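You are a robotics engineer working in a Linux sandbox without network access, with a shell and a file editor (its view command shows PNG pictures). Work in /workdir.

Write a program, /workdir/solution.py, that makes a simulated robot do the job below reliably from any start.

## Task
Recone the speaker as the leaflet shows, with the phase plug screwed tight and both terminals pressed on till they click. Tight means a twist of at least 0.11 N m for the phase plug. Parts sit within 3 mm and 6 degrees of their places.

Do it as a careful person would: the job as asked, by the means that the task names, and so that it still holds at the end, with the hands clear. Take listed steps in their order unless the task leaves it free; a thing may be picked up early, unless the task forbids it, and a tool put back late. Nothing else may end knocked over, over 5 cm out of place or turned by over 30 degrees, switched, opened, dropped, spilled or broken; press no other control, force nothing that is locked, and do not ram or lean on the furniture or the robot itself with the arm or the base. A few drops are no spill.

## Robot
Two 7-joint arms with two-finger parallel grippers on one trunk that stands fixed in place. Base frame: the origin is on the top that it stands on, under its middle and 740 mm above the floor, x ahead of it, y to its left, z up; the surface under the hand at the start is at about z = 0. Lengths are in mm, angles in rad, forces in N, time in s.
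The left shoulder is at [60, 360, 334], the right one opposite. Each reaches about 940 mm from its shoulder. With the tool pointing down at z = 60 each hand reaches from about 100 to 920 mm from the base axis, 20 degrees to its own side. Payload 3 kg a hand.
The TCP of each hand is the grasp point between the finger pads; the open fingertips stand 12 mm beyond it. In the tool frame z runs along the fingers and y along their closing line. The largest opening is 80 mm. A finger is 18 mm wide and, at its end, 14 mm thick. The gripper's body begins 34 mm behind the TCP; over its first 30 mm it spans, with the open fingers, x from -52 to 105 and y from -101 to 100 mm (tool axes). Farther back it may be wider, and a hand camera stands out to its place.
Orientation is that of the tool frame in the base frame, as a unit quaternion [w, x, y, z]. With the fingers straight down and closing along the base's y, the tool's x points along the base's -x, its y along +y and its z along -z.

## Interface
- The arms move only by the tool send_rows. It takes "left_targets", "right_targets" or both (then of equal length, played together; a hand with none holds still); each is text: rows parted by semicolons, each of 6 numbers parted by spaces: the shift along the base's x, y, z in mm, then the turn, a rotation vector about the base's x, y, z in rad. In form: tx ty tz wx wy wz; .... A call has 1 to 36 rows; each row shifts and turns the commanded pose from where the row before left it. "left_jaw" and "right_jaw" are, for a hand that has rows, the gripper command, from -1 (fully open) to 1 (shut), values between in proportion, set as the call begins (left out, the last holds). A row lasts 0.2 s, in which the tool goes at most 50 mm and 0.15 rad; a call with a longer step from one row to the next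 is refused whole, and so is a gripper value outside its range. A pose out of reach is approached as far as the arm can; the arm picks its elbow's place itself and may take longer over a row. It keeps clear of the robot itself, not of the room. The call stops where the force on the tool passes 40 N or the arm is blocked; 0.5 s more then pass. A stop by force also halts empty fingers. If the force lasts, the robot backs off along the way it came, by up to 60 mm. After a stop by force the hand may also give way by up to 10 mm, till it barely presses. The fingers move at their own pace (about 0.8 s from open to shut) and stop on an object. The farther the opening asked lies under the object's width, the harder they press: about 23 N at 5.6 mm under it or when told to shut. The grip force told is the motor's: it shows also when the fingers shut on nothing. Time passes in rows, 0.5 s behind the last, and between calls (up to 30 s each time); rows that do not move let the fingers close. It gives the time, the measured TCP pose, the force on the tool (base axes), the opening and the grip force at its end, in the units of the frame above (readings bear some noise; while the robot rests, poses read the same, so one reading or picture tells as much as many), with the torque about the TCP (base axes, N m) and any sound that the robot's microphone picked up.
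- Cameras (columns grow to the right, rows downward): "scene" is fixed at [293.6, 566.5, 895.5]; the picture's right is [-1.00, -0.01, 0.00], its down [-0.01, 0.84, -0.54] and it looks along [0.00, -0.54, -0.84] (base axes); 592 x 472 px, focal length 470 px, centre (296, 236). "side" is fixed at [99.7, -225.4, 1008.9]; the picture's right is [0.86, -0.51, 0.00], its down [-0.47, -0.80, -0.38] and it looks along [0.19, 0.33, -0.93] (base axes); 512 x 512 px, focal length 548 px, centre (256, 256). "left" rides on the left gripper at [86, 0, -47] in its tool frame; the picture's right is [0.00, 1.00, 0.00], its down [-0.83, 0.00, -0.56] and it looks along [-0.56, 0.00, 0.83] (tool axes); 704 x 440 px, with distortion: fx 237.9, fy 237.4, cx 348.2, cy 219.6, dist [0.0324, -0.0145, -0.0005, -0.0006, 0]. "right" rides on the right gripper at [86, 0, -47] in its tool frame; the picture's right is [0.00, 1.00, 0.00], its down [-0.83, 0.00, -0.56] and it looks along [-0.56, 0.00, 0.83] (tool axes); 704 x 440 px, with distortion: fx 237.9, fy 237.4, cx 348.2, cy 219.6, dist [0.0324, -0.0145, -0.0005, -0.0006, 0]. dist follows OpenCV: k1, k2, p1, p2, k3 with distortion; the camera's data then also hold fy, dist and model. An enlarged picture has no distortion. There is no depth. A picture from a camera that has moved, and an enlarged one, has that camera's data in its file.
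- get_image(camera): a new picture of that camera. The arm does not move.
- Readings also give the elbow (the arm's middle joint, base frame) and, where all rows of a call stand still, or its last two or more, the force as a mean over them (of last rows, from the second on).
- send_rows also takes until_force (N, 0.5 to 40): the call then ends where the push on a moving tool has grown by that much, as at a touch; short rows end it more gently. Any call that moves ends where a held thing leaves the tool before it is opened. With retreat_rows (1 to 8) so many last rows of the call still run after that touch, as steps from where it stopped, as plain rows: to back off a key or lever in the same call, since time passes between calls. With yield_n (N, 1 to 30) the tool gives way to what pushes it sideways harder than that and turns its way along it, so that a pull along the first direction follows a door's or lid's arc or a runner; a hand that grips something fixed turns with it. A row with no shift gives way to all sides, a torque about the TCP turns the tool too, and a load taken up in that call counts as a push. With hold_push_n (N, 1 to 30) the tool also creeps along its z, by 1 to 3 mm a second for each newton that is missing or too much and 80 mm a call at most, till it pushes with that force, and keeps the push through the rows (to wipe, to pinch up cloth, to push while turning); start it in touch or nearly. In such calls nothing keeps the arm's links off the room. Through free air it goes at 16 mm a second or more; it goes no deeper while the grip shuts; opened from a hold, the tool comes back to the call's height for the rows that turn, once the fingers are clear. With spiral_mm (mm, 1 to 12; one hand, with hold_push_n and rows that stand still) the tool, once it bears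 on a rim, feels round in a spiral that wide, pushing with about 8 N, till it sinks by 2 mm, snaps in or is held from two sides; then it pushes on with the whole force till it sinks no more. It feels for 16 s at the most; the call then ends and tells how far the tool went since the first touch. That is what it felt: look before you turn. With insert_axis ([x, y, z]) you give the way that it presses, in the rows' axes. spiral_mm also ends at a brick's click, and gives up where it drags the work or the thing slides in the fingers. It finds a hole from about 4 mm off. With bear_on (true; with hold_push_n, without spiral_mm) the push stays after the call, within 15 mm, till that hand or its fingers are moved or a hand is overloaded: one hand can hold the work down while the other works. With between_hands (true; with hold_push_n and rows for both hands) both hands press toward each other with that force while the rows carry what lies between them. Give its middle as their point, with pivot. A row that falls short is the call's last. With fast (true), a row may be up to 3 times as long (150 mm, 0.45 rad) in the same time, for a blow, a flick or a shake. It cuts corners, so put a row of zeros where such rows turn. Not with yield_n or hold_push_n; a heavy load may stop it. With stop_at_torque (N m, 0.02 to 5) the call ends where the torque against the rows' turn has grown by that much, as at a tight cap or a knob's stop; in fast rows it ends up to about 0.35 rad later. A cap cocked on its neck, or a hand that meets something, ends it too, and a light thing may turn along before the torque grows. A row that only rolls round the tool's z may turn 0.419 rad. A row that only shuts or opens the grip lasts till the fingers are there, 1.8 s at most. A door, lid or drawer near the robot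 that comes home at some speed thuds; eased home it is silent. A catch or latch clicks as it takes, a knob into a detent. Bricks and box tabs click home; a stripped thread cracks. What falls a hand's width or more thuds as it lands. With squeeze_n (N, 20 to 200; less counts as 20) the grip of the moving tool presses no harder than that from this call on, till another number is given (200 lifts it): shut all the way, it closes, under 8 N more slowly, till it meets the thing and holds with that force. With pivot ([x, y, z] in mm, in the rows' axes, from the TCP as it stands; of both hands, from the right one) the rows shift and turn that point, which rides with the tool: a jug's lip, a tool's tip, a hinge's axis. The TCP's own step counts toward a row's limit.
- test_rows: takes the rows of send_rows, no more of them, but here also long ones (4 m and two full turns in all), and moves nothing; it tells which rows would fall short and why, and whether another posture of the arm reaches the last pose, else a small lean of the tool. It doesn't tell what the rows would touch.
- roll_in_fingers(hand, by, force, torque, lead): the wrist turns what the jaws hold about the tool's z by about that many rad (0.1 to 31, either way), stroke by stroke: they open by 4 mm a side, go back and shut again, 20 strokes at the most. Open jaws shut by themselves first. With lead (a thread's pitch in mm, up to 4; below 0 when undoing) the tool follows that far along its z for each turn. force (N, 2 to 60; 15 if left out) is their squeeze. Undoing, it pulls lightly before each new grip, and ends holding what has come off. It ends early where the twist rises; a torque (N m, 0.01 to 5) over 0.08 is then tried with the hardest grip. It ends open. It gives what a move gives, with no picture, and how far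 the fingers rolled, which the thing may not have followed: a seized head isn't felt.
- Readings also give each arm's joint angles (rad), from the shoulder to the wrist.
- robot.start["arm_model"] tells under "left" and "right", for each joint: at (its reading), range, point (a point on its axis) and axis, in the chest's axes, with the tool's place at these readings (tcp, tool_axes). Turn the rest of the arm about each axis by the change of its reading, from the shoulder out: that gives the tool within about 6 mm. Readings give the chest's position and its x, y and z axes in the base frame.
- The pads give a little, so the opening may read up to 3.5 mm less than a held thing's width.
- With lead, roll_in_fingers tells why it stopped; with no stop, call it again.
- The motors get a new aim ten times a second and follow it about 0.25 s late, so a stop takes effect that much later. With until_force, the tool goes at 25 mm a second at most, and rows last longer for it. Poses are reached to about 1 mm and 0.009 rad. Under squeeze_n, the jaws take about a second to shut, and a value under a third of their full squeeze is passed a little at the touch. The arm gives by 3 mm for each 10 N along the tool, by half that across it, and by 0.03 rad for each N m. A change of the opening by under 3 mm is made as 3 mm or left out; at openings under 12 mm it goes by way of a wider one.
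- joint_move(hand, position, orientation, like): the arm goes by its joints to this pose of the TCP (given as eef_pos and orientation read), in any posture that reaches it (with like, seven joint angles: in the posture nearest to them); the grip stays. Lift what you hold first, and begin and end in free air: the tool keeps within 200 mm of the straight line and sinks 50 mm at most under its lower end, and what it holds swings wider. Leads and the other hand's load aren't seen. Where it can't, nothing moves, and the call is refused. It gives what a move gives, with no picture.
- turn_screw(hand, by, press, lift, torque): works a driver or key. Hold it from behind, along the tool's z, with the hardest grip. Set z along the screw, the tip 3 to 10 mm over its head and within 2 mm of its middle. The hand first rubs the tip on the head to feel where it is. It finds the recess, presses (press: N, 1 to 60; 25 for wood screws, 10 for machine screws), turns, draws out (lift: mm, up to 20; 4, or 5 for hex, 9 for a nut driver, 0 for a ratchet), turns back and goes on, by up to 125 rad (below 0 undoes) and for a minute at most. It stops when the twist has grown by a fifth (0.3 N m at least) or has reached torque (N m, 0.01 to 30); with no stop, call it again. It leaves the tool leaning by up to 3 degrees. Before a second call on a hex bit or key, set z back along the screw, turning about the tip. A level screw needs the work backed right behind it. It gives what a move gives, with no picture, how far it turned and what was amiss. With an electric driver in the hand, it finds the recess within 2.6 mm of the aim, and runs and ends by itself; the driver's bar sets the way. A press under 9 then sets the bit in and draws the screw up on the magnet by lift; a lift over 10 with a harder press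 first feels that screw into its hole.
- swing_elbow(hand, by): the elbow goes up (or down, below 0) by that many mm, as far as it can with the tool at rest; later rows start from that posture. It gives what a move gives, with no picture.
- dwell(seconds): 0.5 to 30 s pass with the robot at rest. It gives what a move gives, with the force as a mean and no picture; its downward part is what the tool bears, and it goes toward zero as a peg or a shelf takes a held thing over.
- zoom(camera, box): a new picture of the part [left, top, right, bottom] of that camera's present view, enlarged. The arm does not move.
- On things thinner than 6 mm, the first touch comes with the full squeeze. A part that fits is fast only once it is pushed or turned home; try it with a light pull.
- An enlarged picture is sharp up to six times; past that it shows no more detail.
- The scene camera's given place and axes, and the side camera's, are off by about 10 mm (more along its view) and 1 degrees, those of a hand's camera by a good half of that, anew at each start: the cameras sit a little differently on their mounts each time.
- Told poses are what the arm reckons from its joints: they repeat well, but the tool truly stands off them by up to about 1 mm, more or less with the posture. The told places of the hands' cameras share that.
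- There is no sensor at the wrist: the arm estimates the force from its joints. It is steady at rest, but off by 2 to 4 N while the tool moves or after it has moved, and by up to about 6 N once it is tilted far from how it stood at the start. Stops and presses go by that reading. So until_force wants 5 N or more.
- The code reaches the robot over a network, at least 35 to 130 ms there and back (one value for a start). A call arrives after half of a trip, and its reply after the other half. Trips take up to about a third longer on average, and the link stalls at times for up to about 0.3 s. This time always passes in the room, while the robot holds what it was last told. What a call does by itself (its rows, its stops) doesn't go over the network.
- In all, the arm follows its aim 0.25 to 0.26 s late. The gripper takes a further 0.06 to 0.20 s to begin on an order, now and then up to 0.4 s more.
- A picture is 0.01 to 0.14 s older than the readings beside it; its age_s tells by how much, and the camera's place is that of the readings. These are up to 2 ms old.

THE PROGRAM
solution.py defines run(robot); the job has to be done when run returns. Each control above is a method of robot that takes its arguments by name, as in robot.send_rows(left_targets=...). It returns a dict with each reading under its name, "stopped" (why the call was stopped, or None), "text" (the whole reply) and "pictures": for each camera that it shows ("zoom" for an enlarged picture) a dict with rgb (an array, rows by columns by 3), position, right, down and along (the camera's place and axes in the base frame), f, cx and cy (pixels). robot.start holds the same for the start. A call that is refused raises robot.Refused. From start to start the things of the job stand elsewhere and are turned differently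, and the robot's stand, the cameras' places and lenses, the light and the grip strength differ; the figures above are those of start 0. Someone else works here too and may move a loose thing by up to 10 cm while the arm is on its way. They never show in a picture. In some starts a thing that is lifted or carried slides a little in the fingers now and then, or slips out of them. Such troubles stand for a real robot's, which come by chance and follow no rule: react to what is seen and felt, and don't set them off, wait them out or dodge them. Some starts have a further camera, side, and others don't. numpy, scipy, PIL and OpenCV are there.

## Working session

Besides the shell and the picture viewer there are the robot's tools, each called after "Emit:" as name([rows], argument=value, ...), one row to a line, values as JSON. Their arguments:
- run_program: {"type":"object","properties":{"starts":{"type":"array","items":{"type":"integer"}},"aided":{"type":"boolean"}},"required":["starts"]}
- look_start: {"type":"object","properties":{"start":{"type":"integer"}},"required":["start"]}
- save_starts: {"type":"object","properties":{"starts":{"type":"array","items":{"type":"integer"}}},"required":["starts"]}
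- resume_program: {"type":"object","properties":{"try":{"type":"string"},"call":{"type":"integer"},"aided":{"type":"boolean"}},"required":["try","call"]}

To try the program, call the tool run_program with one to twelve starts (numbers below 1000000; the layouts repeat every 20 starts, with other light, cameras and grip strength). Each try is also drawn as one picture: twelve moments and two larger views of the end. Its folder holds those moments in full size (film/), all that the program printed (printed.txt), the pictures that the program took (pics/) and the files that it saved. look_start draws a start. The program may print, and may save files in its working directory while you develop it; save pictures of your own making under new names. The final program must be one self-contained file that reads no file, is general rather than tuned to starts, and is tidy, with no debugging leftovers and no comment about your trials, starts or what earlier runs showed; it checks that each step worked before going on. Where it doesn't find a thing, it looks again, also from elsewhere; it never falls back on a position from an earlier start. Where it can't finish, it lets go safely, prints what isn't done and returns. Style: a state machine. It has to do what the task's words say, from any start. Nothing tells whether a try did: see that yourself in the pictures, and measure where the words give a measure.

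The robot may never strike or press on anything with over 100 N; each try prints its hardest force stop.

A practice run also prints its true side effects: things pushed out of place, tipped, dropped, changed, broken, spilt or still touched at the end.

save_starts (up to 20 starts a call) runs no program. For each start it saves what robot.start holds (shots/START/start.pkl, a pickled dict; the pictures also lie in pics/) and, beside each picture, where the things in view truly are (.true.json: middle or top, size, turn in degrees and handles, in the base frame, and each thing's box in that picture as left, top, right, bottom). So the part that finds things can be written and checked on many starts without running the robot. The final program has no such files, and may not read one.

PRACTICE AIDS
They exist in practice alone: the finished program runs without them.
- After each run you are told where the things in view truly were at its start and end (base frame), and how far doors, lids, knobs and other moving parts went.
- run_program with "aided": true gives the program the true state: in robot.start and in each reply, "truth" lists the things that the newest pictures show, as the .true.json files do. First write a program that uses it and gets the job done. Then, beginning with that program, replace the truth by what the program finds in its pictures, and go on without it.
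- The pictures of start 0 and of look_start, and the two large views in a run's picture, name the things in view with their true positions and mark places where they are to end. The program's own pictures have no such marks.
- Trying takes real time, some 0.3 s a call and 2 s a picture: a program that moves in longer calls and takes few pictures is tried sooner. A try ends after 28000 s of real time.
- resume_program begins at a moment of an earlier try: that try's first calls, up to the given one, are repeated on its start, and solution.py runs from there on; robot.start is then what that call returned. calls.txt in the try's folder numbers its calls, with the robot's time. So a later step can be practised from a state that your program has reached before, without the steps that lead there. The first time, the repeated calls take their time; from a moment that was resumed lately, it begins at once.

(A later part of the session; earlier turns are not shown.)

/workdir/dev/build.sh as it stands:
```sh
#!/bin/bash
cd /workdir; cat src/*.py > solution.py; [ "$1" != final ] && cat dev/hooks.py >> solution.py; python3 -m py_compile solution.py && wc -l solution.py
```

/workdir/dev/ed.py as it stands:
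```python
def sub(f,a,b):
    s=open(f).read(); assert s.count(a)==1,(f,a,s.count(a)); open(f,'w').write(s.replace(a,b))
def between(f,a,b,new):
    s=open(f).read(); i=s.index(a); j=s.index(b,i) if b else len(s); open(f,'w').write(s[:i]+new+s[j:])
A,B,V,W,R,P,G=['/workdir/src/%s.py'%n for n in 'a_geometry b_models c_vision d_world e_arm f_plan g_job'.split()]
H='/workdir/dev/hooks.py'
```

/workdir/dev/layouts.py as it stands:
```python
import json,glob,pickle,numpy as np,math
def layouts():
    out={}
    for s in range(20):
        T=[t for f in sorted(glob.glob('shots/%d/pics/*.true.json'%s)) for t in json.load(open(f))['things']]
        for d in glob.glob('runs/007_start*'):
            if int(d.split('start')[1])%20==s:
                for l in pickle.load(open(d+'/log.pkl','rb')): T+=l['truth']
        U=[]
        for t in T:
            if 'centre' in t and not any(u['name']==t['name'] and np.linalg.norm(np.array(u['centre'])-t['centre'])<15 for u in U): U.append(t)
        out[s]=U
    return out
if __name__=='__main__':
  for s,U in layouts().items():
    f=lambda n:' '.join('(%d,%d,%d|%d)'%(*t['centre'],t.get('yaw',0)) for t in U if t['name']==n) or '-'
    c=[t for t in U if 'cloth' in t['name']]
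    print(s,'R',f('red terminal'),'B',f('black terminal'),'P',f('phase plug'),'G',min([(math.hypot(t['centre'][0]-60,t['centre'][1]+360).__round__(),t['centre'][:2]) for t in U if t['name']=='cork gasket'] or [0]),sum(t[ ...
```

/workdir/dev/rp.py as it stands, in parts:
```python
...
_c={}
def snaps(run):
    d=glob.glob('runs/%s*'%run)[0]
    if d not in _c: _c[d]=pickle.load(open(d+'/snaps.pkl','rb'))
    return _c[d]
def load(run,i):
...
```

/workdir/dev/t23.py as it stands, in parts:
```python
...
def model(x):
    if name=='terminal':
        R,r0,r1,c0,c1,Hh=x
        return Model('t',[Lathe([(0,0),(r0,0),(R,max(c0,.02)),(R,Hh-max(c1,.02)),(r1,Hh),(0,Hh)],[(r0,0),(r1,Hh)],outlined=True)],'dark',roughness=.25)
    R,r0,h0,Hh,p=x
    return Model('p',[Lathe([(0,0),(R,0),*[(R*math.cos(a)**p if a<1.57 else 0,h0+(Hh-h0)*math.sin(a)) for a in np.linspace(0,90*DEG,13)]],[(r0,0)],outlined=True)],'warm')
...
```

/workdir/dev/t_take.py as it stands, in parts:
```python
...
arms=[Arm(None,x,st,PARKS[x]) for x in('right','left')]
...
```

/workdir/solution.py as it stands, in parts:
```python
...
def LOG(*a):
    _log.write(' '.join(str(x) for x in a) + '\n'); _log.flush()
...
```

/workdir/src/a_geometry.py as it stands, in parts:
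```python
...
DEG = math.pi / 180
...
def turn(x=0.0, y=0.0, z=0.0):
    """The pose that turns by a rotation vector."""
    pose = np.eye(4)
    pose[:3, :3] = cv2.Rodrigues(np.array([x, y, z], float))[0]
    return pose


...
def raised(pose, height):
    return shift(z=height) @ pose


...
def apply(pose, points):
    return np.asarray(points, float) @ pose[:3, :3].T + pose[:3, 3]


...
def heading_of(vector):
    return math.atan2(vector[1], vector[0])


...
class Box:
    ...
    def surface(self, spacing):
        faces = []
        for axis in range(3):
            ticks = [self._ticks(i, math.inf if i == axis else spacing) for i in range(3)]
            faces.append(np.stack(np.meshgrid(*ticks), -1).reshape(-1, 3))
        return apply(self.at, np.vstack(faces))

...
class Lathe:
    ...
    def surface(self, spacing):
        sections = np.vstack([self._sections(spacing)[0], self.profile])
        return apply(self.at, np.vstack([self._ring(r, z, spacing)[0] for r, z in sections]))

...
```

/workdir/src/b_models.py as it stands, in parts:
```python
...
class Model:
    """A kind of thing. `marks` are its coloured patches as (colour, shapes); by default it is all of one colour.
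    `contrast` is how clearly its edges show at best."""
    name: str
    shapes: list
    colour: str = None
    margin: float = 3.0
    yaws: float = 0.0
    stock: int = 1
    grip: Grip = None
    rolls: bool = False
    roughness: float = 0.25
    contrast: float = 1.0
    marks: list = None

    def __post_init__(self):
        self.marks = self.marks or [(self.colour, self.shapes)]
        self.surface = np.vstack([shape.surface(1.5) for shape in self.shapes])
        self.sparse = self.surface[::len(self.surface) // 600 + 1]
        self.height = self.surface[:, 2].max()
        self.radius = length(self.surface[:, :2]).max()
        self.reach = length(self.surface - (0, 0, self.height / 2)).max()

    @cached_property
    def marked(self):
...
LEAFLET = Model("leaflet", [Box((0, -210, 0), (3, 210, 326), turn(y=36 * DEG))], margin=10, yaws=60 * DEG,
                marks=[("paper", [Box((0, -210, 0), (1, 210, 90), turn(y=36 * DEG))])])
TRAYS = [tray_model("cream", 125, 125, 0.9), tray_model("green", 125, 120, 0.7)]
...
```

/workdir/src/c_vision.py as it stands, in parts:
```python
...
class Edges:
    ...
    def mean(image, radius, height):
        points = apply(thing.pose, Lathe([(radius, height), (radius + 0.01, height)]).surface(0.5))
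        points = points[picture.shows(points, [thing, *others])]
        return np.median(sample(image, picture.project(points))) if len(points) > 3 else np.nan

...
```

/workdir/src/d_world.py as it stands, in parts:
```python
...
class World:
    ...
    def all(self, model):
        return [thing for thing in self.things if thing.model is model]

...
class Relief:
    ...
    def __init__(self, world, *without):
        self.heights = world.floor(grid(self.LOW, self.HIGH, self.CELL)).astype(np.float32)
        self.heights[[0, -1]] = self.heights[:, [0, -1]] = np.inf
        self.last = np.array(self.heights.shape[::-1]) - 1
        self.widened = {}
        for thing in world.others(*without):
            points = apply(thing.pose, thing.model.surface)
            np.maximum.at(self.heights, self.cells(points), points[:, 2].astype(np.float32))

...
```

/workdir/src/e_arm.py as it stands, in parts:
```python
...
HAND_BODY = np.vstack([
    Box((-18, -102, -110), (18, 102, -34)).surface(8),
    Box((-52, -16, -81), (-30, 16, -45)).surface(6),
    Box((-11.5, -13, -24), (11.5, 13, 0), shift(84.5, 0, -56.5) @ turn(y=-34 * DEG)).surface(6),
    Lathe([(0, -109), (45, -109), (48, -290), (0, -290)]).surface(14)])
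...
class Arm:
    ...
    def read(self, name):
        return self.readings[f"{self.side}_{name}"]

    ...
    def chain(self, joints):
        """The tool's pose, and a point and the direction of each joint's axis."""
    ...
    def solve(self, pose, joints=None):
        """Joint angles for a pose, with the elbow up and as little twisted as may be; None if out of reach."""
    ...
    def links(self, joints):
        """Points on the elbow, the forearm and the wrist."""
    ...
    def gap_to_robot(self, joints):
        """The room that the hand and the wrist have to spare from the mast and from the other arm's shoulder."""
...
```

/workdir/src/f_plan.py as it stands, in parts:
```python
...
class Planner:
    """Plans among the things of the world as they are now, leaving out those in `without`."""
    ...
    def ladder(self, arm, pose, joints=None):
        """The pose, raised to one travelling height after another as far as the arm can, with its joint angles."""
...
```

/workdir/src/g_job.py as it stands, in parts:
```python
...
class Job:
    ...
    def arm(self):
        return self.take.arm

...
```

```bash
cd /workdir && cat > dev/tab.py <<'E'
exec(open("dev/t_take.py").read().split("\nif __name__")[0])
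import re
errs=[]
for d in sorted(glob.glob('runs/03[0-7]*')):
    run=d.split('/')[1]
    if not glob.glob(d+'/snaps.pkl'): continue
    S=snaps(run); T=[t for s in S[:12] for t in s['truth'] or [] if 'leaflet' in t['name'] and 'centre' in t]
    L=[t for t in S[-1]['things'] if t[0]=='leaflet']
    if T and L:
        c=apply(L[0][1]@turn(y=36*DEG),(1.5,0,163)); errs.append([*(c-T[0]['centre']),(heading_of(L[0][1][:3,0])/DEG-90)-T[0]['turned'] if 'turned' in T[0] else 0]); 
        if '818' in run: print(run,errs[-1],T[0])
    _c.clear()
errs=np.array(errs); print(len(errs),errs.mean(0),errs.std(0),errs.min(0),errs.max(0))
pic,w,part,s=load('036_start818',97); arm=arms[0]
pose=raised(s['tool'],24.4-s['tool'][2,3]); leaf=w.all(LEAFLET)[0]; P=apply(leaf.pose,LEAFLET.surface)
from scipy.spatial import cKDTree
tr=cKDTree(P); j=arm.solve(pose,s['joints']); j0=arm.solve(pose)
for nm,pts in (('body',apply(pose,HAND_BODY)),('links real',arm.links(j)),('links planned',arm.links(j0))):
    dd=tr.query(pts)[0]; print(nm,dd.min(),pts[dd.argmin()])
print(j,j0, arm.chain(j)[1][5], arm.chain(j)[2][5])
pic,w,part,s=load('037_start906',81); pl=Planner(arms,w,part); j=s['joints']
print('906',arm.gap_to_robot(j),arm.gap_to_robot(arm.solve(s['tool'],j)),arm.gap_to_robot(arm.solve(s['tool'])),j,arm.solve(s['tool']),[(r[2,3].round(),arm.gap_to_robot(q).round()) for r,q in pl.ladder(arm,s['tool'],j)])
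print([arm.gap_to_robot(arm.solve(raised(s['tool'],h),j)).round() for h in (0,30,60,100,150)])
E
python3 dev/tab.py
```

```text
036_start818 [np.float64(4.978087164609974), np.float64(5.943135590334222), np.float64(-2.01190779897982), 0] {'name': 'recone leaflet', 'centre': [605.0, 85.0, 133.0], 'size': [420.0, 193.0, 265.0], 'yaw': -89.0, 'tilt': 0, 'foot_top_z': [0.0, 265.0]}
63 [ 4.44  3.72 -2.01  0.  ] [2.44 5.5  0.   0.  ] [ -0.36 -22.26  -2.01   0.  ] [13.97 11.27 -2.01  0.  ]
body 8.04591679036446 [622.09 -33.59 159.93]
links real 65.9151692491821 [ 569.61 -150.41  169.9 ]
links planned 72.43551004192678 [ 561.98 -145.5   175.5 ]
[ 0.36  0.7   0.2   2.   -0.09  1.4   0.11] [0.56 0.68 0.   2.   0.03 1.39 0.02] [492.27 -96.83 216.78] [-0.56  0.82  0.09]
906 4.951565304756286 4.951565304756286 4.707939522607461 [ 0.35  1.7   1.64  1.55 -1.7   1.64  0.33] [ 1.29  0.7  -0.    1.65 -0.    0.8  -0.29] [(np.float64(107.0), np.float64(5.0)), (np.float64(107.0), np.float64(5.0)), (np.float64(130.0), np.float64(5.0)), (np.float64(170.0), np.float64(5.0)), (np.float64(210.0), np.float64(5.0))]
[np.float64(5.0), np.float64(5.0), np.float64(5.0), np.float64(5.0), np.float64(-7.0)]
```

```bash
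cd /workdir && python3 - <<'E'
exec(open('dev/ed.py').read())
sub(B,"""    `contrast` is how clearly its edges show at best.\"\"\"
""","""    `contrast` is how clearly its edges show at best. `berth` is further room that the arms keep out of.\"\"\"
""")
sub(B,"""    marks: list = None

""","""    marks: list = None
    berth: tuple = ()

""")
sub(B,"""        self.sparse = self.surface[""","""        self.bulk = np.vstack([self.surface, *(shape.surface(1.5) for shape in self.berth)])
        self.sparse = self.surface[""")
sub(B,"""                marks=[("paper", [Box((0, -210, 0), (1, 210, 90), turn(y=36 * DEG))])])""",
"""                marks=[("paper", [Box((0, -210, 0), (1, 210, 90), turn(y=36 * DEG))])],
                berth=(Box((-14, -224, 20), (-14, 224, 340), turn(y=36 * DEG)),))""")
sub(W,"points = apply(thing.pose, thing.model.surface)\n            np.maximum","points = apply(thing.pose, thing.model.bulk)\n            np.maximum")
E
sed -n '/^class Box/,/def hides/p' src/a_geometry.py | grep -A12 "def surface"; cat dev/p_off.py | head -50
```

```text
    def surface(self, spacing):
        faces = []
        for axis in range(3):
            ticks = [self._ticks(i, math.inf if i == axis else spacing) for i in range(3)]
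            faces.append(np.stack(np.meshgrid(*ticks), -1).reshape(-1, 3))
        return apply(self.at, np.vstack(faces))

    def edges(self, eye, spacing):
        points, tangents = [np.empty((0, 3))], [np.empty((0, 3))]
        for axis in range(3):
            size = self.high[axis] - self.low[axis]
            if self.drawn and size > 2.5:
                ticks = [self._ticks(i, min(spacing, size / 3.5) if i == axis else math.inf) for i in range(3)]
import sys,pickle,glob,time
sys.path.insert(0,'dev')
from layouts import layouts
exec(''.join(open(f).read() for f in sorted(glob.glob('src/[a-f]_*.py'))))
np.set_printoptions(precision=0,suppress=True,linewidth=200)
def world_of(U,flip=0):
    w=World()
    for t in U:
        n=t['name']; c=np.array(t['centre'],float); y=t.get('yaw',0)*DEG+90*DEG
        at=lambda z:shift(c[0],c[1],z)@turn(z=y)
        if 'basket' in n: w.things.append(Thing(BASKET,at(0)@shift(16.7)))
        elif 'leaflet' in n: w.things.append(Thing(LEAFLET,at(0)@shift(-96.5)))
        elif 'tray' in n: w.things.append(Thing(TRAYS['green' in n],at(0)))
        elif 'gasket' in n: w.things.append(Thing(GASKET,at(5)@shift(10)))
        elif 'cloth' in n: w.things.append(Thing(Model('cloth',[Box((-110,-100,0),(110,100,70))]),shift(c[0],c[1])))
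        else:
            m=[m for m in PARTS if m.name in n][0]
            if t['tilt']>45: w.things.append(Thing(m,shift(c[0],c[1],c[2]-m.radius if m is PLUG else (5 if c[2]>10 else 0))@turn(z=y-(90*DEG if m is PLUG else 0)+flip*math.pi)@m.rests[1][0]))
            else: w.things.append(Thing(m,at(5)))
            if m is CONE: w.things.append(Thing(PEG,at(5)))
    return w
def desc(pose): return '(%.0f %.0f h%.0f t%.0f)'%(*pose[:2,3],(heading_of(pose[:3,1])/DEG-90+180)%360-180,math.degrees(math.asin(-pose[2,0]))*-1)
if __name__=='__main__':
  LY=layouts(); st=pickle.load(open('shots/1/start.pkl','rb'))
  arms=[Arm(None,s,st,None) for s in('right','left')]
  for s in eval(sys.argv[1]):
   for flip in (0,1):
    w=world_of(LY[s],flip); out=[]; t0=time.time()
    if not w.all(BASKET): print(s,'no basket'); continue
    for step in STEPS:
        seats=list(step); stuck=[]
        while seats:
            T=[t for m in {x.model for x in seats} for t in w.loose(m) if t not in stuck]
            if not T: break
            t=T[0]; pl=Planner(arms,w,t); show=not flip or t.model in (PLUG,BLACK,RED)
            v=next(Planner(arms,w).views(t,arms,190),None) if show else 1
            k=next(pl.takes(t),None)
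            if k is None: out.append(t.model.name[:3]+' NONE'); stuck.append(t); continue
            g=t.pose@k.hold
            if show and (v is None or k.purpose or pl.room(g,k.width,k.opening)<3 or len(sys.argv)>2): out.append('%s %s%s%s r%g%s'%(t.model.name[:3],'STX'[k.purpose],k.arm.side[0],desc(g),pl.room(g,k.width,k.opening),' NOVIEW' if v is None else ''))
            if k.purpose==SEAT:
                seat,spin=next(pl.seatings(k)); t.pose=w.place(seat); w.seated[seat]=t; seats.remove(seat)
            else:
                P=next(pl.set_downs(k,t.middle)); t.pose=P@invert(k.hold)
                if len(sys.argv)>2: out[-1]+='>'+desc(P)
                if t.pose[2,2]>.8: t.pose=shift(*t.middle[:2],w.floor(t.middle))
    print(s,flip,'%.0fs'%(time.time()-t0),' | '.join(out),flush=True)
```

```bash
cd /workdir && sed -i 's/Box((-110,-100,0),(110,100,70))/Box((-96,-110,0),(70,85,42))/' dev/p_off.py && (OMP_NUM_THREADS=1 python3 dev/p_off.py "range(0,10)" > /tmp/p1.txt & OMP_NUM_THREADS=1 python3 dev/p_off.py "range(10,20)" > /tmp/p2.txt; wait); cat /tmp/p1.txt /tmp/p2.txt | wc -l; grep -h "NONE\|NOVIEW\|Error" /tmp/p1.txt /tmp/p2.txt | cut -c1-250; python3 - <<'E'
import glob
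exec(''.join(open(f).read() for f in sorted(glob.glob('/workdir/src/*.py'))))
print(LEAFLET.bulk.shape,LEAFLET.surface.shape,LEAFLET.bulk.min(0),LEAFLET.bulk.max(0),np.isfinite(LEAFLET.bulk).all())
E
awk 'length>120' src/*.py; dev/build.sh
```

```text
40
(258584, 3) (127524, 3) [   0.         -224.           -1.76335576] [194.04504323 224.         283.29477162] True
1956 solution.py
```

```bash
cd /workdir && dev/build.sh final && cp solution.py dev/final_038.py && grep -c "truth\|pickle\|LOG" solution.py
```

```text
1863 solution.py
0
```

Emit:
run_program(starts=[1010,1011,1012,1013,1014,1015,1016,1017,1018,1019])

```text
start 1010: the program ran to its end; ended at 841 s after 513 calls; force stops 0; side effects: none; picture: runs/038_start1010/film.png
truly, at the start (base frame, mm): voice coil middle [260.0, 228.0, 30.0], turned -90.0 degrees; yellow spider middle [405.0, -128.0, 11.0], turned -90.0 degrees; paper cone middle [367.0, 328.0, 20.0], turned -90.0 degrees; cork gasket middle [433.0, -244.0, 11.0], turned -90.0 degrees; cork gasket middle [379.0, -244.0, 11.0], turned -90.0 degrees; cork gasket middle [325.0, -244.0, 11.0], turned -90.0 degrees; cork gasket middle [271.0, -244.0, 11.0], turned -90.0 degrees; phase plug middle [253.0, 298.0, 36.0], turned -90.0 degrees; red terminal middle [148.0, -116.0, 8.0], turned -63.0 degrees; black terminal middle [199.0, -105.0, 8.0], turned 144.0 degrees; recone leaflet middle [599.0, 73.0, 133.0], turned -89.0 degrees; green parts tray middle [345.0, 310.0, 9.0], turned -90.0 degrees; speaker basket middle [340.0, 65.0, 43.0], turned -90.0 degrees; red grille cloth middle [436.0, 557.0, 21.0], its own corners [[453.0, 646.0, 1.0], [517.0, 549.0, 1.0], [337.0, 503.0, 1.0], [368.0, 551.0, 37.0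]], 23% lying open; cream parts tray middle [345.0, -190.0, 7.0], turned -90.0 degrees
truly, at the end (base frame, mm): voice coil middle [357.0, 65.0, 37.0], turned -109.0 degrees; yellow spider middle [357.0, 65.0, 50.0], turned -80.0 degrees; paper cone middle [357.0, 65.0, 71.0], turned -90.0 degrees; cork gasket middle [284.0, 64.0, 88.0], turned 90.0 degrees; cork gasket middle [429.0, 66.0, 88.0], turned -89.0 degrees; cork gasket middle [357.0, -6.0, 88.0], turned 180.0 degrees; cork gasket middle [357.0, 139.0, 88.0], turned 0.0 degrees; phase plug middle [357.0, 65.0, 82.0], turned -80.0 degrees; red terminal middle [246.0, 45.0, 44.0], turned -34.0 degrees; black terminal middle [246.0, 85.0, 44.0], turned -176.0 degrees; red grille cloth middle [436.0, 557.0, 21.0], its own corners [[453.0, 646.0, 1.0], [517.0, 549.0, 1.0], [337.0, 503.0, 1.0], [368.0, 551.0, 37.0]], 23% lying open; green parts tray middle [345.0, 310.0, 9.0], turned -90.0 degrees; cream parts tray middle [345.0, -190.0, 7.0], turned -90.0 degrees; recone leaflet middle [599.0, 73.0, 133.0], turned -89.0 degrees

start 1011: the program ran to its end; ended at 921 s after 609 calls; force stops 0; side effects: none; picture: runs/038_start1011/film.png
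truly, at the start (base frame, mm): voice coil middle [210.0, 228.0, 30.0], turned -90.0 degrees; yellow spider middle [372.0, -123.0, 11.0], turned -95.0 degrees; paper cone middle [317.0, 328.0, 20.0], turned -90.0 degrees; cork gasket middle [390.0, -241.0, 11.0], turned -95.0 degrees; cork gasket middle [336.0, -236.0, 11.0], turned -95.0 degrees; cork gasket middle [282.0, -231.0, 11.0], turned -95.0 degrees; cork gasket middle [228.0, -227.0, 11.0], turned -95.0 degrees; phase plug middle [203.0, 298.0, 36.0], turned -90.0 degrees; red terminal middle [122.0, -103.0, 8.0], turned -26.0 degrees; black terminal middle [149.0, -138.0, 8.0], turned 175.0 degrees; recone leaflet middle [560.0, 75.0, 133.0], turned -90.0 degrees; cream parts tray middle [307.0, -180.0, 7.0], turned -95.0 degrees; speaker basket middle [290.0, 65.0, 43.0], turned -90.0 degrees; green parts tray middle [295.0, 310.0, 9.0], turned -90.0 degrees
truly, at the end (base frame, mm): voice coil middle [307.0, 64.0, 37.0], turned -101.0 degrees; yellow spider middle [308.0, 65.0, 50.0], turned -96.0 degrees; paper cone middle [308.0, 65.0, 71.0], turned -111.0 degrees; cork gasket middle [380.0, 63.0, 88.0], turned -91.0 degrees; cork gasket middle [236.0, 66.0, 88.0], turned 89.0 degrees; cork gasket middle [306.0, -8.0, 88.0], turned 179.0 degrees; cork gasket middle [309.0, 137.0, 88.0], turned -1.0 degrees; phase plug middle [307.0, 64.0, 82.0], turned 154.0 degrees; red terminal middle [195.0, 47.0, 44.0], turned -36.0 degrees; black terminal middle [196.0, 87.0, 44.0], turned 169.0 degrees; red grille cloth middle [386.0, 557.0, 21.0], its own corners [[403.0, 646.0, 1.0], [467.0, 549.0, 1.0], [287.0, 503.0, 1.0], [318.0, 551.0, 37.0]], 23% lying open; green parts tray middle [295.0, 310.0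, 9.0], turned -90.0 degrees; recone leaflet middle [560.0, 75.0, 133.0], turned -90.0 degrees; cream parts tray middle [307.0, -180.0, 7.0], turned -95.0 degrees

start 1012: the program ran to its end; ended at 857 s after 532 calls; force stops 0; side effects: none; picture: runs/038_start1012/film.png
truly, at the start (base frame, mm): voice coil middle [260.0, 228.0, 30.0], turned -90.0 degrees; yellow spider middle [405.0, -128.0, 11.0], turned -90.0 degrees; paper cone middle [395.0, 284.0, 20.0], turned -166.0 degrees; cork gasket middle [433.0, -244.0, 11.0], turned -90.0 degrees; cork gasket middle [379.0, -244.0, 11.0], turned -90.0 degrees; cork gasket middle [325.0, -244.0, 11.0], turned -90.0 degrees; cork gasket middle [271.0, -244.0, 11.0], turned -90.0 degrees; phase plug middle [245.0, 319.0, 18.0], turned 70.0 degrees; red terminal middle [119.0, -90.0, 8.0], turned 82.0 degrees; black terminal middle [171.0, -153.0, 8.0], turned 73.0 degrees; recone leaflet middle [610.0, 75.0, 133.0], turned -90.0 degrees; cream parts tray middle [345.0, -190.0, 7.0], turned -90.0 degrees; green parts tray middle [345.0, 310.0, 9.0], turned -90.0 degrees; speaker basket middle [340.0, 65.0, 43.0], turned -90.0 degrees; red grille cloth middle [436.0, 557.0, 21.0], its own corners [[453.0, 646.0, 1.0], [517.0, 550.0, 1.0], [337.0, 503.0, 1.0], [367.0, 551.0, 37.0]], 23% lying open
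truly, at the end (base frame, mm): voice coil middle [356.0, 65.0, 37.0], turned -110.0 degrees; yellow spider middle [356.0, 66.0, 50.0], turned -81.0 degrees; paper cone middle [356.0, 66.0, 71.0], turned 163.0 degrees; cork gasket middle [429.0, 64.0, 88.0], turned -91.0 degrees; cork gasket middle [355.0, -6.0, 88.0], turned 179.0 degrees; cork gasket middle [357.0, 137.0, 88.0], turned -1.0 degrees; cork gasket middle [284.0, 65.0, 88.0], turned 90.0 degrees; phase plug middle [356.0, 65.0, 82.0], turned 178.0 degrees; red terminal middle [245.0, 46.0, 44.0], turned -102.0 degrees; black terminal middle [246.0, 86.0, 44.0], turned -129.0 degrees; red grille cloth middle [436.0, 557.0, 21.0], its own corners [[453.0, 646.0, 1.0], [517.0, 550.0, 1.0], [337.0, 503.0, 1.0], [367.0, 551.0, 37.0]], 23% lying open; green parts tray middle [345.0, 310.0, 9.0], turned -90.0 degrees; cream parts tray middle [345.0, -190.0, 7.0], turned -90.0 degrees; recone leaflet middle [610.0, 75.0, 133.0], turned -90.0 degrees

start 1013: the program ran to its end; ended at 828 s after 529 calls; force stops 0; side effects: none; picture: runs/038_start1013/film.png
truly, at the start (base frame, mm): voice coil middle [250.0, 116.0, 30.0], turned -90.0 degrees; yellow spider middle [294.0, -218.0, 11.0], turned 0.0 degrees; paper cone middle [357.0, 216.0, 20.0], turned -90.0 degrees; cork gasket middle [446.0, -249.0, 11.0], turned 85.0 degrees; cork gasket middle [379.0, -344.0, 11.0], turned -90.0 degrees; cork gasket middle [325.0, -344.0, 11.0], turned -90.0 degrees; cork gasket middle [271.0, -344.0, 11.0], turned -90.0 degrees; phase plug middle [259.0, 220.0, 18.0], turned 3.0 degrees; red terminal middle [211.0, -207.0, 8.0], turned -179.0 degrees; black terminal middle [174.0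, -278.0, 8.0], turned -79.0 degrees; recone leaflet middle [609.0, 14.0, 133.0], turned -90.0 degrees; cream parts tray middle [345.0, -290.0, 7.0], turned -90.0 degrees; speaker basket middle [340.0, -35.0, 43.0], turned -90.0 degrees
truly, at the end (base frame, mm): voice coil middle [357.0, -33.0, 37.0], turned -118.0 degrees; yellow spider middle [357.0, -34.0, 50.0], turned 22.0 degrees; paper cone middle [357.0, -32.0, 71.0], turned -99.0 degrees; cork gasket middle [284.0, -36.0, 88.0], turned 92.0 degrees; cork gasket middle [429.0, -31.0, 88.0], turned -88.0 degrees; cork gasket middle [359.0, -105.0, 88.0], turned -179.0 degrees; cork gasket middle [354.0, 39.0, 88.0], turned 2.0 degrees; phase plug middle [357.0, -33.0, 82.0], turned -126.0 degrees; red terminal middle [246.0, -57.0, 44.0], turned 39.0 degrees; black terminal middle [245.0, -17.0, 44.0], turned -69.0 degrees; red grille cloth middle [436.0, 457.0, 21.0], its own corners [[453.0, 546.0, 1.0], [517.0, 449.0, 1.0], [337.0, 403.0, 1.0], [368.0, 451.0, 37.0]], 23% lying open; cream parts tray middle [345.0, -290.0, 7.0], turned -90.0 degrees

start 1014: the program ran to its end; ended at 856 s after 516 calls; force stops 0; side effects: none; picture: runs/038_start1014/film.png
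truly, at the start (base frame, mm): voice coil middle [262.0, 219.0, 30.0], turned -89.0 degrees; yellow spider middle [423.0, -132.0, 11.0], turned -98.0 degrees; paper cone middle [367.0, 322.0, 20.0], turned -89.0 degrees; cork gasket middle [434.0, -251.0, 11.0], turned -98.0 degrees; cork gasket middle [380.0, -243.0, 11.0], turned -98.0 degrees; cork gasket middle [327.0, -235.0, 11.0], turned -98.0 degrees; cork gasket middle [251.0, -224.0, 11.0], turned 110.0 degrees; phase plug middle [253.0, 261.0, 18.0], turned -50.0 degrees; red terminal middle [162.0, -113.0, 8.0], turned 81.0 degrees; black terminal middle [252.0, -124.0, 13.0], turned -96.0 degrees; recone leaflet middle [610.0, 75.0, 133.0], turned -90.0 degrees; cream parts tray middle [354.0, -185.0, 7.0], turned -98.0 degrees; speaker basket middle [340.0, 65.0, 43.0], turned -90.0 degrees; green parts tray middle [345.0, 303.0, 9.0], turned -89.0 degrees
truly, at the end (base frame, mm): voice coil middle [357.0, 64.0, 37.0], turned -104.0 degrees; yellow spider middle [357.0, 64.0, 50.0], turned -79.0 degrees; paper cone middle [358.0, 63.0, 71.0], turned -98.0 degrees; cork gasket middle [357.0, -9.0, 88.0], turned 179.0 degrees; cork gasket middle [429.0, 63.0, 88.0], turned -90.0 degrees; cork gasket middle [358.0, 135.0, 88.0], turned -1.0 degrees; cork gasket middle [285.0, 65.0, 88.0], turned 90.0 degrees; phase plug middle [357.0, 64.0, 82.0], turned 57.0 degrees; red terminal middle [245.0, 46.0, 44.0], turned -64.0 degrees; black terminal middle [246.0, 86.0, 44.0], turned -141.0 degrees; red grille cloth middle [436.0, 557.0, 21.0], its own corners [[453.0, 646.0, 1.0], [517.0, 550.0, 1.0], [337.0, 503.0, 1.0], [367.0, 551.0, 37.0]], 23% lying open; green parts tray middle [345.0, 303.0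, 9.0], turned -89.0 degrees; cream parts tray middle [354.0, -185.0, 7.0], turned -98.0 degrees; recone leaflet middle [610.0, 75.0, 133.0], turned -90.0 degrees

start 1015: the program ran to its end; ended at 921 s after 522 calls; force stops 0; side effects: none; picture: runs/038_start1015/film.png
truly, at the start (base frame, mm): voice coil middle [224.0, 171.0, 30.0], turned -84.0 degrees; yellow spider middle [369.0, -169.0, 11.0], turned -94.0 degrees; paper cone middle [321.0, 281.0, 20.0], turned -84.0 degrees; cork gasket middle [389.0, -286.0, 11.0], turned -94.0 degrees; cork gasket middle [335.0, -283.0, 11.0], turned -94.0 degrees; cork gasket middle [281.0, -279.0, 11.0], turned -94.0 degrees; cork gasket middle [227.0, -275.0, 11.0], turned -94.0 degrees; phase plug middle [204.0, 266.0, 18.0], turned 67.0 degrees; red terminal middle [140.0, -152.0, 8.0], turned 106.0 degrees; black terminal middle [41.0, -138.0, 8.0], turned 51.0 degrees; recone leaflet middle [561.0, 25.0, 133.0], turned -91.0 degrees
truly, at the end (base frame, mm): voice coil middle [307.0, 16.0, 37.0], turned -105.0 degrees; yellow spider middle [308.0, 16.0, 50.0], turned -112.0 degrees; paper cone middle [307.0, 16.0, 71.0], turned -105.0 degrees; cork gasket middle [379.0, 18.0, 88.0], turned -87.0 degrees; cork gasket middle [304.0, 88.0, 88.0], turned 2.0 degrees; cork gasket middle [234.0, 15.0, 88.0], turned 92.0 degrees; cork gasket middle [309.0, -56.0, 88.0], turned -178.0 degrees; phase plug middle [307.0, 16.0, 82.0], turned 33.0 degrees; red terminal middle [196.0, -7.0, 44.0], turned -37.0 degrees; black terminal middle [195.0, 33.0, 44.0], turned -28.0 degrees; red grille cloth middle [386.0, 507.0, 21.0], its own corners [[403.0, 596.0, 1.0], [467.0, 499.0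, 1.0], [287.0, 453.0, 1.0], [318.0, 501.0, 37.0]], 23% lying open; cream parts tray middle [305.0, -226.0, 7.0], turned -94.0 degrees

start 1016: the program ran to its end; ended at 909 s after 575 calls; force stops 0; side effects: none; picture: runs/038_start1016/film.png
truly, at the start (base frame, mm): voice coil middle [208.0, 227.0, 30.0], turned -87.0 degrees; yellow spider middle [358.0, -121.0, 11.0], turned -94.0 degrees; paper cone middle [345.0, 277.0, 20.0], turned 1.0 degrees; cork gasket middle [379.0, -239.0, 11.0], turned -94.0 degrees; cork gasket middle [325.0, -235.0, 11.0], turned -94.0 degrees; cork gasket middle [271.0, -232.0, 11.0], turned -94.0 degrees; cork gasket middle [217.0, -228.0, 11.0], turned -94.0 degrees; phase plug middle [197.0, 296.0, 36.0], turned -87.0 degrees; red terminal middle [202.0, -95.0, 13.0], turned 168.0 degrees; black terminal middle [126.0, -115.0, 8.0], turned 72.0 degrees; recone leaflet middle [553.0, 58.0, 133.0], turned -93.0 degrees; cream parts tray middle [294.0, -179.0, 7.0], turned -94.0 degrees; speaker basket middle [290.0, 65.0, 43.0], turned -90.0 degrees
truly, at the end (base frame, mm): voice coil middle [307.0, 65.0, 37.0], turned -110.0 degrees; yellow spider middle [307.0, 65.0, 50.0], turned -115.0 degrees; paper cone middle [307.0, 65.0, 71.0], turned 0.0 degrees; cork gasket middle [307.0, -8.0, 88.0], turned 179.0 degrees; cork gasket middle [379.0, 63.0, 88.0], turned -91.0 degrees; cork gasket middle [308.0, 137.0, 88.0], turned -1.0 degrees; cork gasket middle [235.0, 65.0, 88.0], turned 89.0 degrees; phase plug middle [307.0, 64.0, 82.0], turned -79.0 degrees; red terminal middle [195.0, 46.0, 44.0], turned -68.0 degrees; black terminal middle [196.0, 86.0, 44.0], turned -119.0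 degrees; red grille cloth middle [386.0, 557.0, 21.0], its own corners [[403.0, 646.0, 1.0], [467.0, 549.0, 1.0], [287.0, 503.0, 1.0], [318.0, 551.0, 37.0]], 23% lying open; green parts tray middle [288.0, 314.0, 9.0], turned -87.0 degrees

start 1017: the program ran to its end; ended at 803 s after 483 calls; force stops 0; side effects: none; picture: runs/038_start1017/film.png
truly, at the start (base frame, mm): voice coil middle [260.0, 228.0, 30.0], turned -90.0 degrees; yellow spider middle [418.0, -113.0, 11.0], turned -89.0 degrees; paper cone middle [367.0, 328.0, 20.0], turned -90.0 degrees; cork gasket middle [448.0, -229.0, 11.0], turned -89.0 degrees; cork gasket middle [394.0, -229.0, 11.0], turned -89.0 degrees; cork gasket middle [340.0, -230.0, 11.0], turned -89.0 degrees; cork gasket middle [286.0, -231.0, 11.0], turned -89.0 degrees; phase plug middle [253.0, 298.0, 36.0], turned -90.0 degrees; red terminal middle [170.0, -112.0, 8.0], turned -144.0 degrees; black terminal middle [196.0, -167.0, 8.0], turned 41.0 degrees; recone leaflet middle [599.0, 67.0, 133.0], turned -90.0 degrees; cream parts tray middle [359.0, -176.0, 7.0], turned -89.0 degrees; speaker basket middle [340.0, 65.0, 43.0], turned -90.0 degrees; green parts tray middle [345.0, 310.0, 9.0], turned -90.0 degrees
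truly, at the end (base frame, mm): voice coil middle [357.0, 65.0, 37.0], turned -106.0 degrees; yellow spider middle [357.0, 65.0, 50.0], turned -88.0 degrees; paper cone middle [358.0, 65.0, 71.0], turned -99.0 degrees; cork gasket middle [359.0, -6.0, 88.0], turned -179.0 degrees; cork gasket middle [285.0, 65.0, 88.0], turned 91.0 degrees; cork gasket middle [429.0, 66.0, 88.0], turned -89.0 degrees; cork gasket middle [356.0, 137.0, 88.0], turned 2.0 degrees; phase plug middle [357.0, 66.0, 82.0], turned -89.0 degrees; red terminal middle [246.0, 44.0, 44.0], turned -89.0 degrees; black terminal middle [246.0, 84.0, 44.0], turned -98.0 degrees; red grille cloth middle [436.0, 557.0, 21.0], its own corners [[453.0, 646.0, 1.0], [517.0, 549.0, 1.0], [337.0, 503.0, 1.0], [368.0, 551.0, 37.0]], 23% lying open; green parts tray middle [345.0, 310.0, 9.0], turned -90.0 degrees; cream parts tray middle [359.0, -176.0, 7.0], turned -89.0 degrees

start 1018: the program ran to its end; ended at 867 s after 493 calls; force stops 0; side effects: none; picture: runs/038_start1018/film.png
truly, at the start (base frame, mm): voice coil middle [249.0, 223.0, 30.0], turned -93.0 degrees; yellow spider middle [416.0, -124.0, 11.0], turned -95.0 degrees; paper cone middle [362.0, 317.0, 20.0], turned -93.0 degrees; cork gasket middle [433.0, -242.0, 11.0], turned -95.0 degrees; cork gasket middle [380.0, -237.0, 11.0], turned -95.0 degrees; cork gasket middle [326.0, -232.0, 11.0], turned -95.0 degrees; cork gasket middle [272.0, -227.0, 11.0], turned -95.0 degrees; phase plug middle [246.0, 293.0, 36.0], turned -93.0 degrees; red terminal middle [127.0, -92.0, 8.0], turned -156.0 degrees; black terminal middle [157.0, -187.0, 8.0], turned 158.0 degrees; recone leaflet middle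 [605.0, 85.0, 133.0], turned -89.0 degrees; cream parts tray middle [351.0, -180.0, 7.0], turned -95.0 degrees; speaker basket middle [340.0, 65.0, 43.0], turned -90.0 degrees; green parts tray middle [339.0, 300.0, 9.0], turned -93.0 degrees
truly, at the end (base frame, mm): voice coil middle [357.0, 64.0, 37.0], turned -111.0 degrees; yellow spider middle [357.0, 64.0, 50.0], turned -86.0 degrees; paper cone middle [356.0, 64.0, 71.0], turned -105.0 degrees; cork gasket middle [355.0, -9.0, 88.0], turned 178.0 degrees; cork gasket middle [428.0, 61.0, 88.0], turned -92.0 degrees; cork gasket middle [359.0, 136.0, 88.0], turned -2.0 degrees; cork gasket middle [284.0, 66.0, 88.0], turned 89.0 degrees; phase plug middle [357.0, 64.0, 82.0], turned -84.0 degrees; red terminal middle [245.0, 47.0, 44.0], turned -124.0 degrees; black terminal middle [247.0, 87.0, 44.0], turned 161.0 degrees; red grille cloth middle [436.0, 557.0, 21.0], its own corners [[453.0, 646.0, 1.0], [517.0, 549.0, 1.0], [337.0, 503.0, 1.0], [368.0, 551.0, 37.0]], 23% lying open; green parts tray middle [339.0, 300.0, 9.0], turned -93.0 degrees; cream parts tray middle [351.0, -180.0, 7.0], turned -95.0 degrees; recone leaflet middle [605.0, 85.0, 133.0], turned -89.0 degrees

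start 1019: the program ran to its end; ended at 800 s after 488 calls; force stops 0; side effects: none; picture: runs/038_start1019/film.png
truly, at the start (base frame, mm): voice coil middle [258.0, 123.0, 30.0], turned -86.0 degrees; yellow spider middle [394.0, -211.0, 11.0], turned -91.0 degrees; paper cone middle [358.0, 231.0, 20.0], turned -86.0 degrees; cork gasket middle [420.0, -327.0, 11.0], turned -91.0 degrees; cork gasket middle [366.0, -326.0, 11.0], turned -91.0 degrees; cork gasket middle [312.0, -326.0, 11.0], turned -91.0 degrees; cork gasket middle [258.0, -325.0, 11.0], turned -91.0 degrees; phase plug middle [246.0, 193.0, 36.0], turned -86.0 degrees; red terminal middle [260.0, -207.0, 13.0], turned -36.0 degrees; black terminal middle [108.0, -190.0, 8.0], turned 133.0 degrees; recone leaflet middle [596.0, 54.0, 133.0], turned -90.0 degrees; cream parts tray middle [333.0, -272.0, 7.0], turned -91.0 degrees
truly, at the end (base frame, mm): voice coil middle [357.0, -34.0, 37.0], turned -117.0 degrees; yellow spider middle [357.0, -35.0, 50.0], turned -110.0 degrees; paper cone middle [357.0, -35.0, 71.0], turned -96.0 degrees; cork gasket middle [429.0, -35.0, 88.0], turned -91.0 degrees; cork gasket middle [358.0, 37.0, 88.0], turned 0.0 degrees; cork gasket middle [358.0, -107.0, 88.0], turned 180.0 degrees; cork gasket middle [286.0, -35.0, 88.0], turned 90.0 degrees; phase plug middle [357.0, -35.0, 82.0], turned -113.0 degrees; red terminal middle [246.0, -54.0, 44.0], turned 139.0 degrees; black terminal middle [246.0, -14.0, 44.0], turned -43.0 degrees; red grille cloth middle [436.0, 457.0, 21.0], its own corners [[453.0, 546.0, 1.0], [517.0, 449.0, 1.0], [337.0, 403.0, 1.0], [368.0, 451.0, 37.0]], 23% lying open; cream parts tray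 middle [333.0, -272.0, 7.0], turned -91.0 degrees
```

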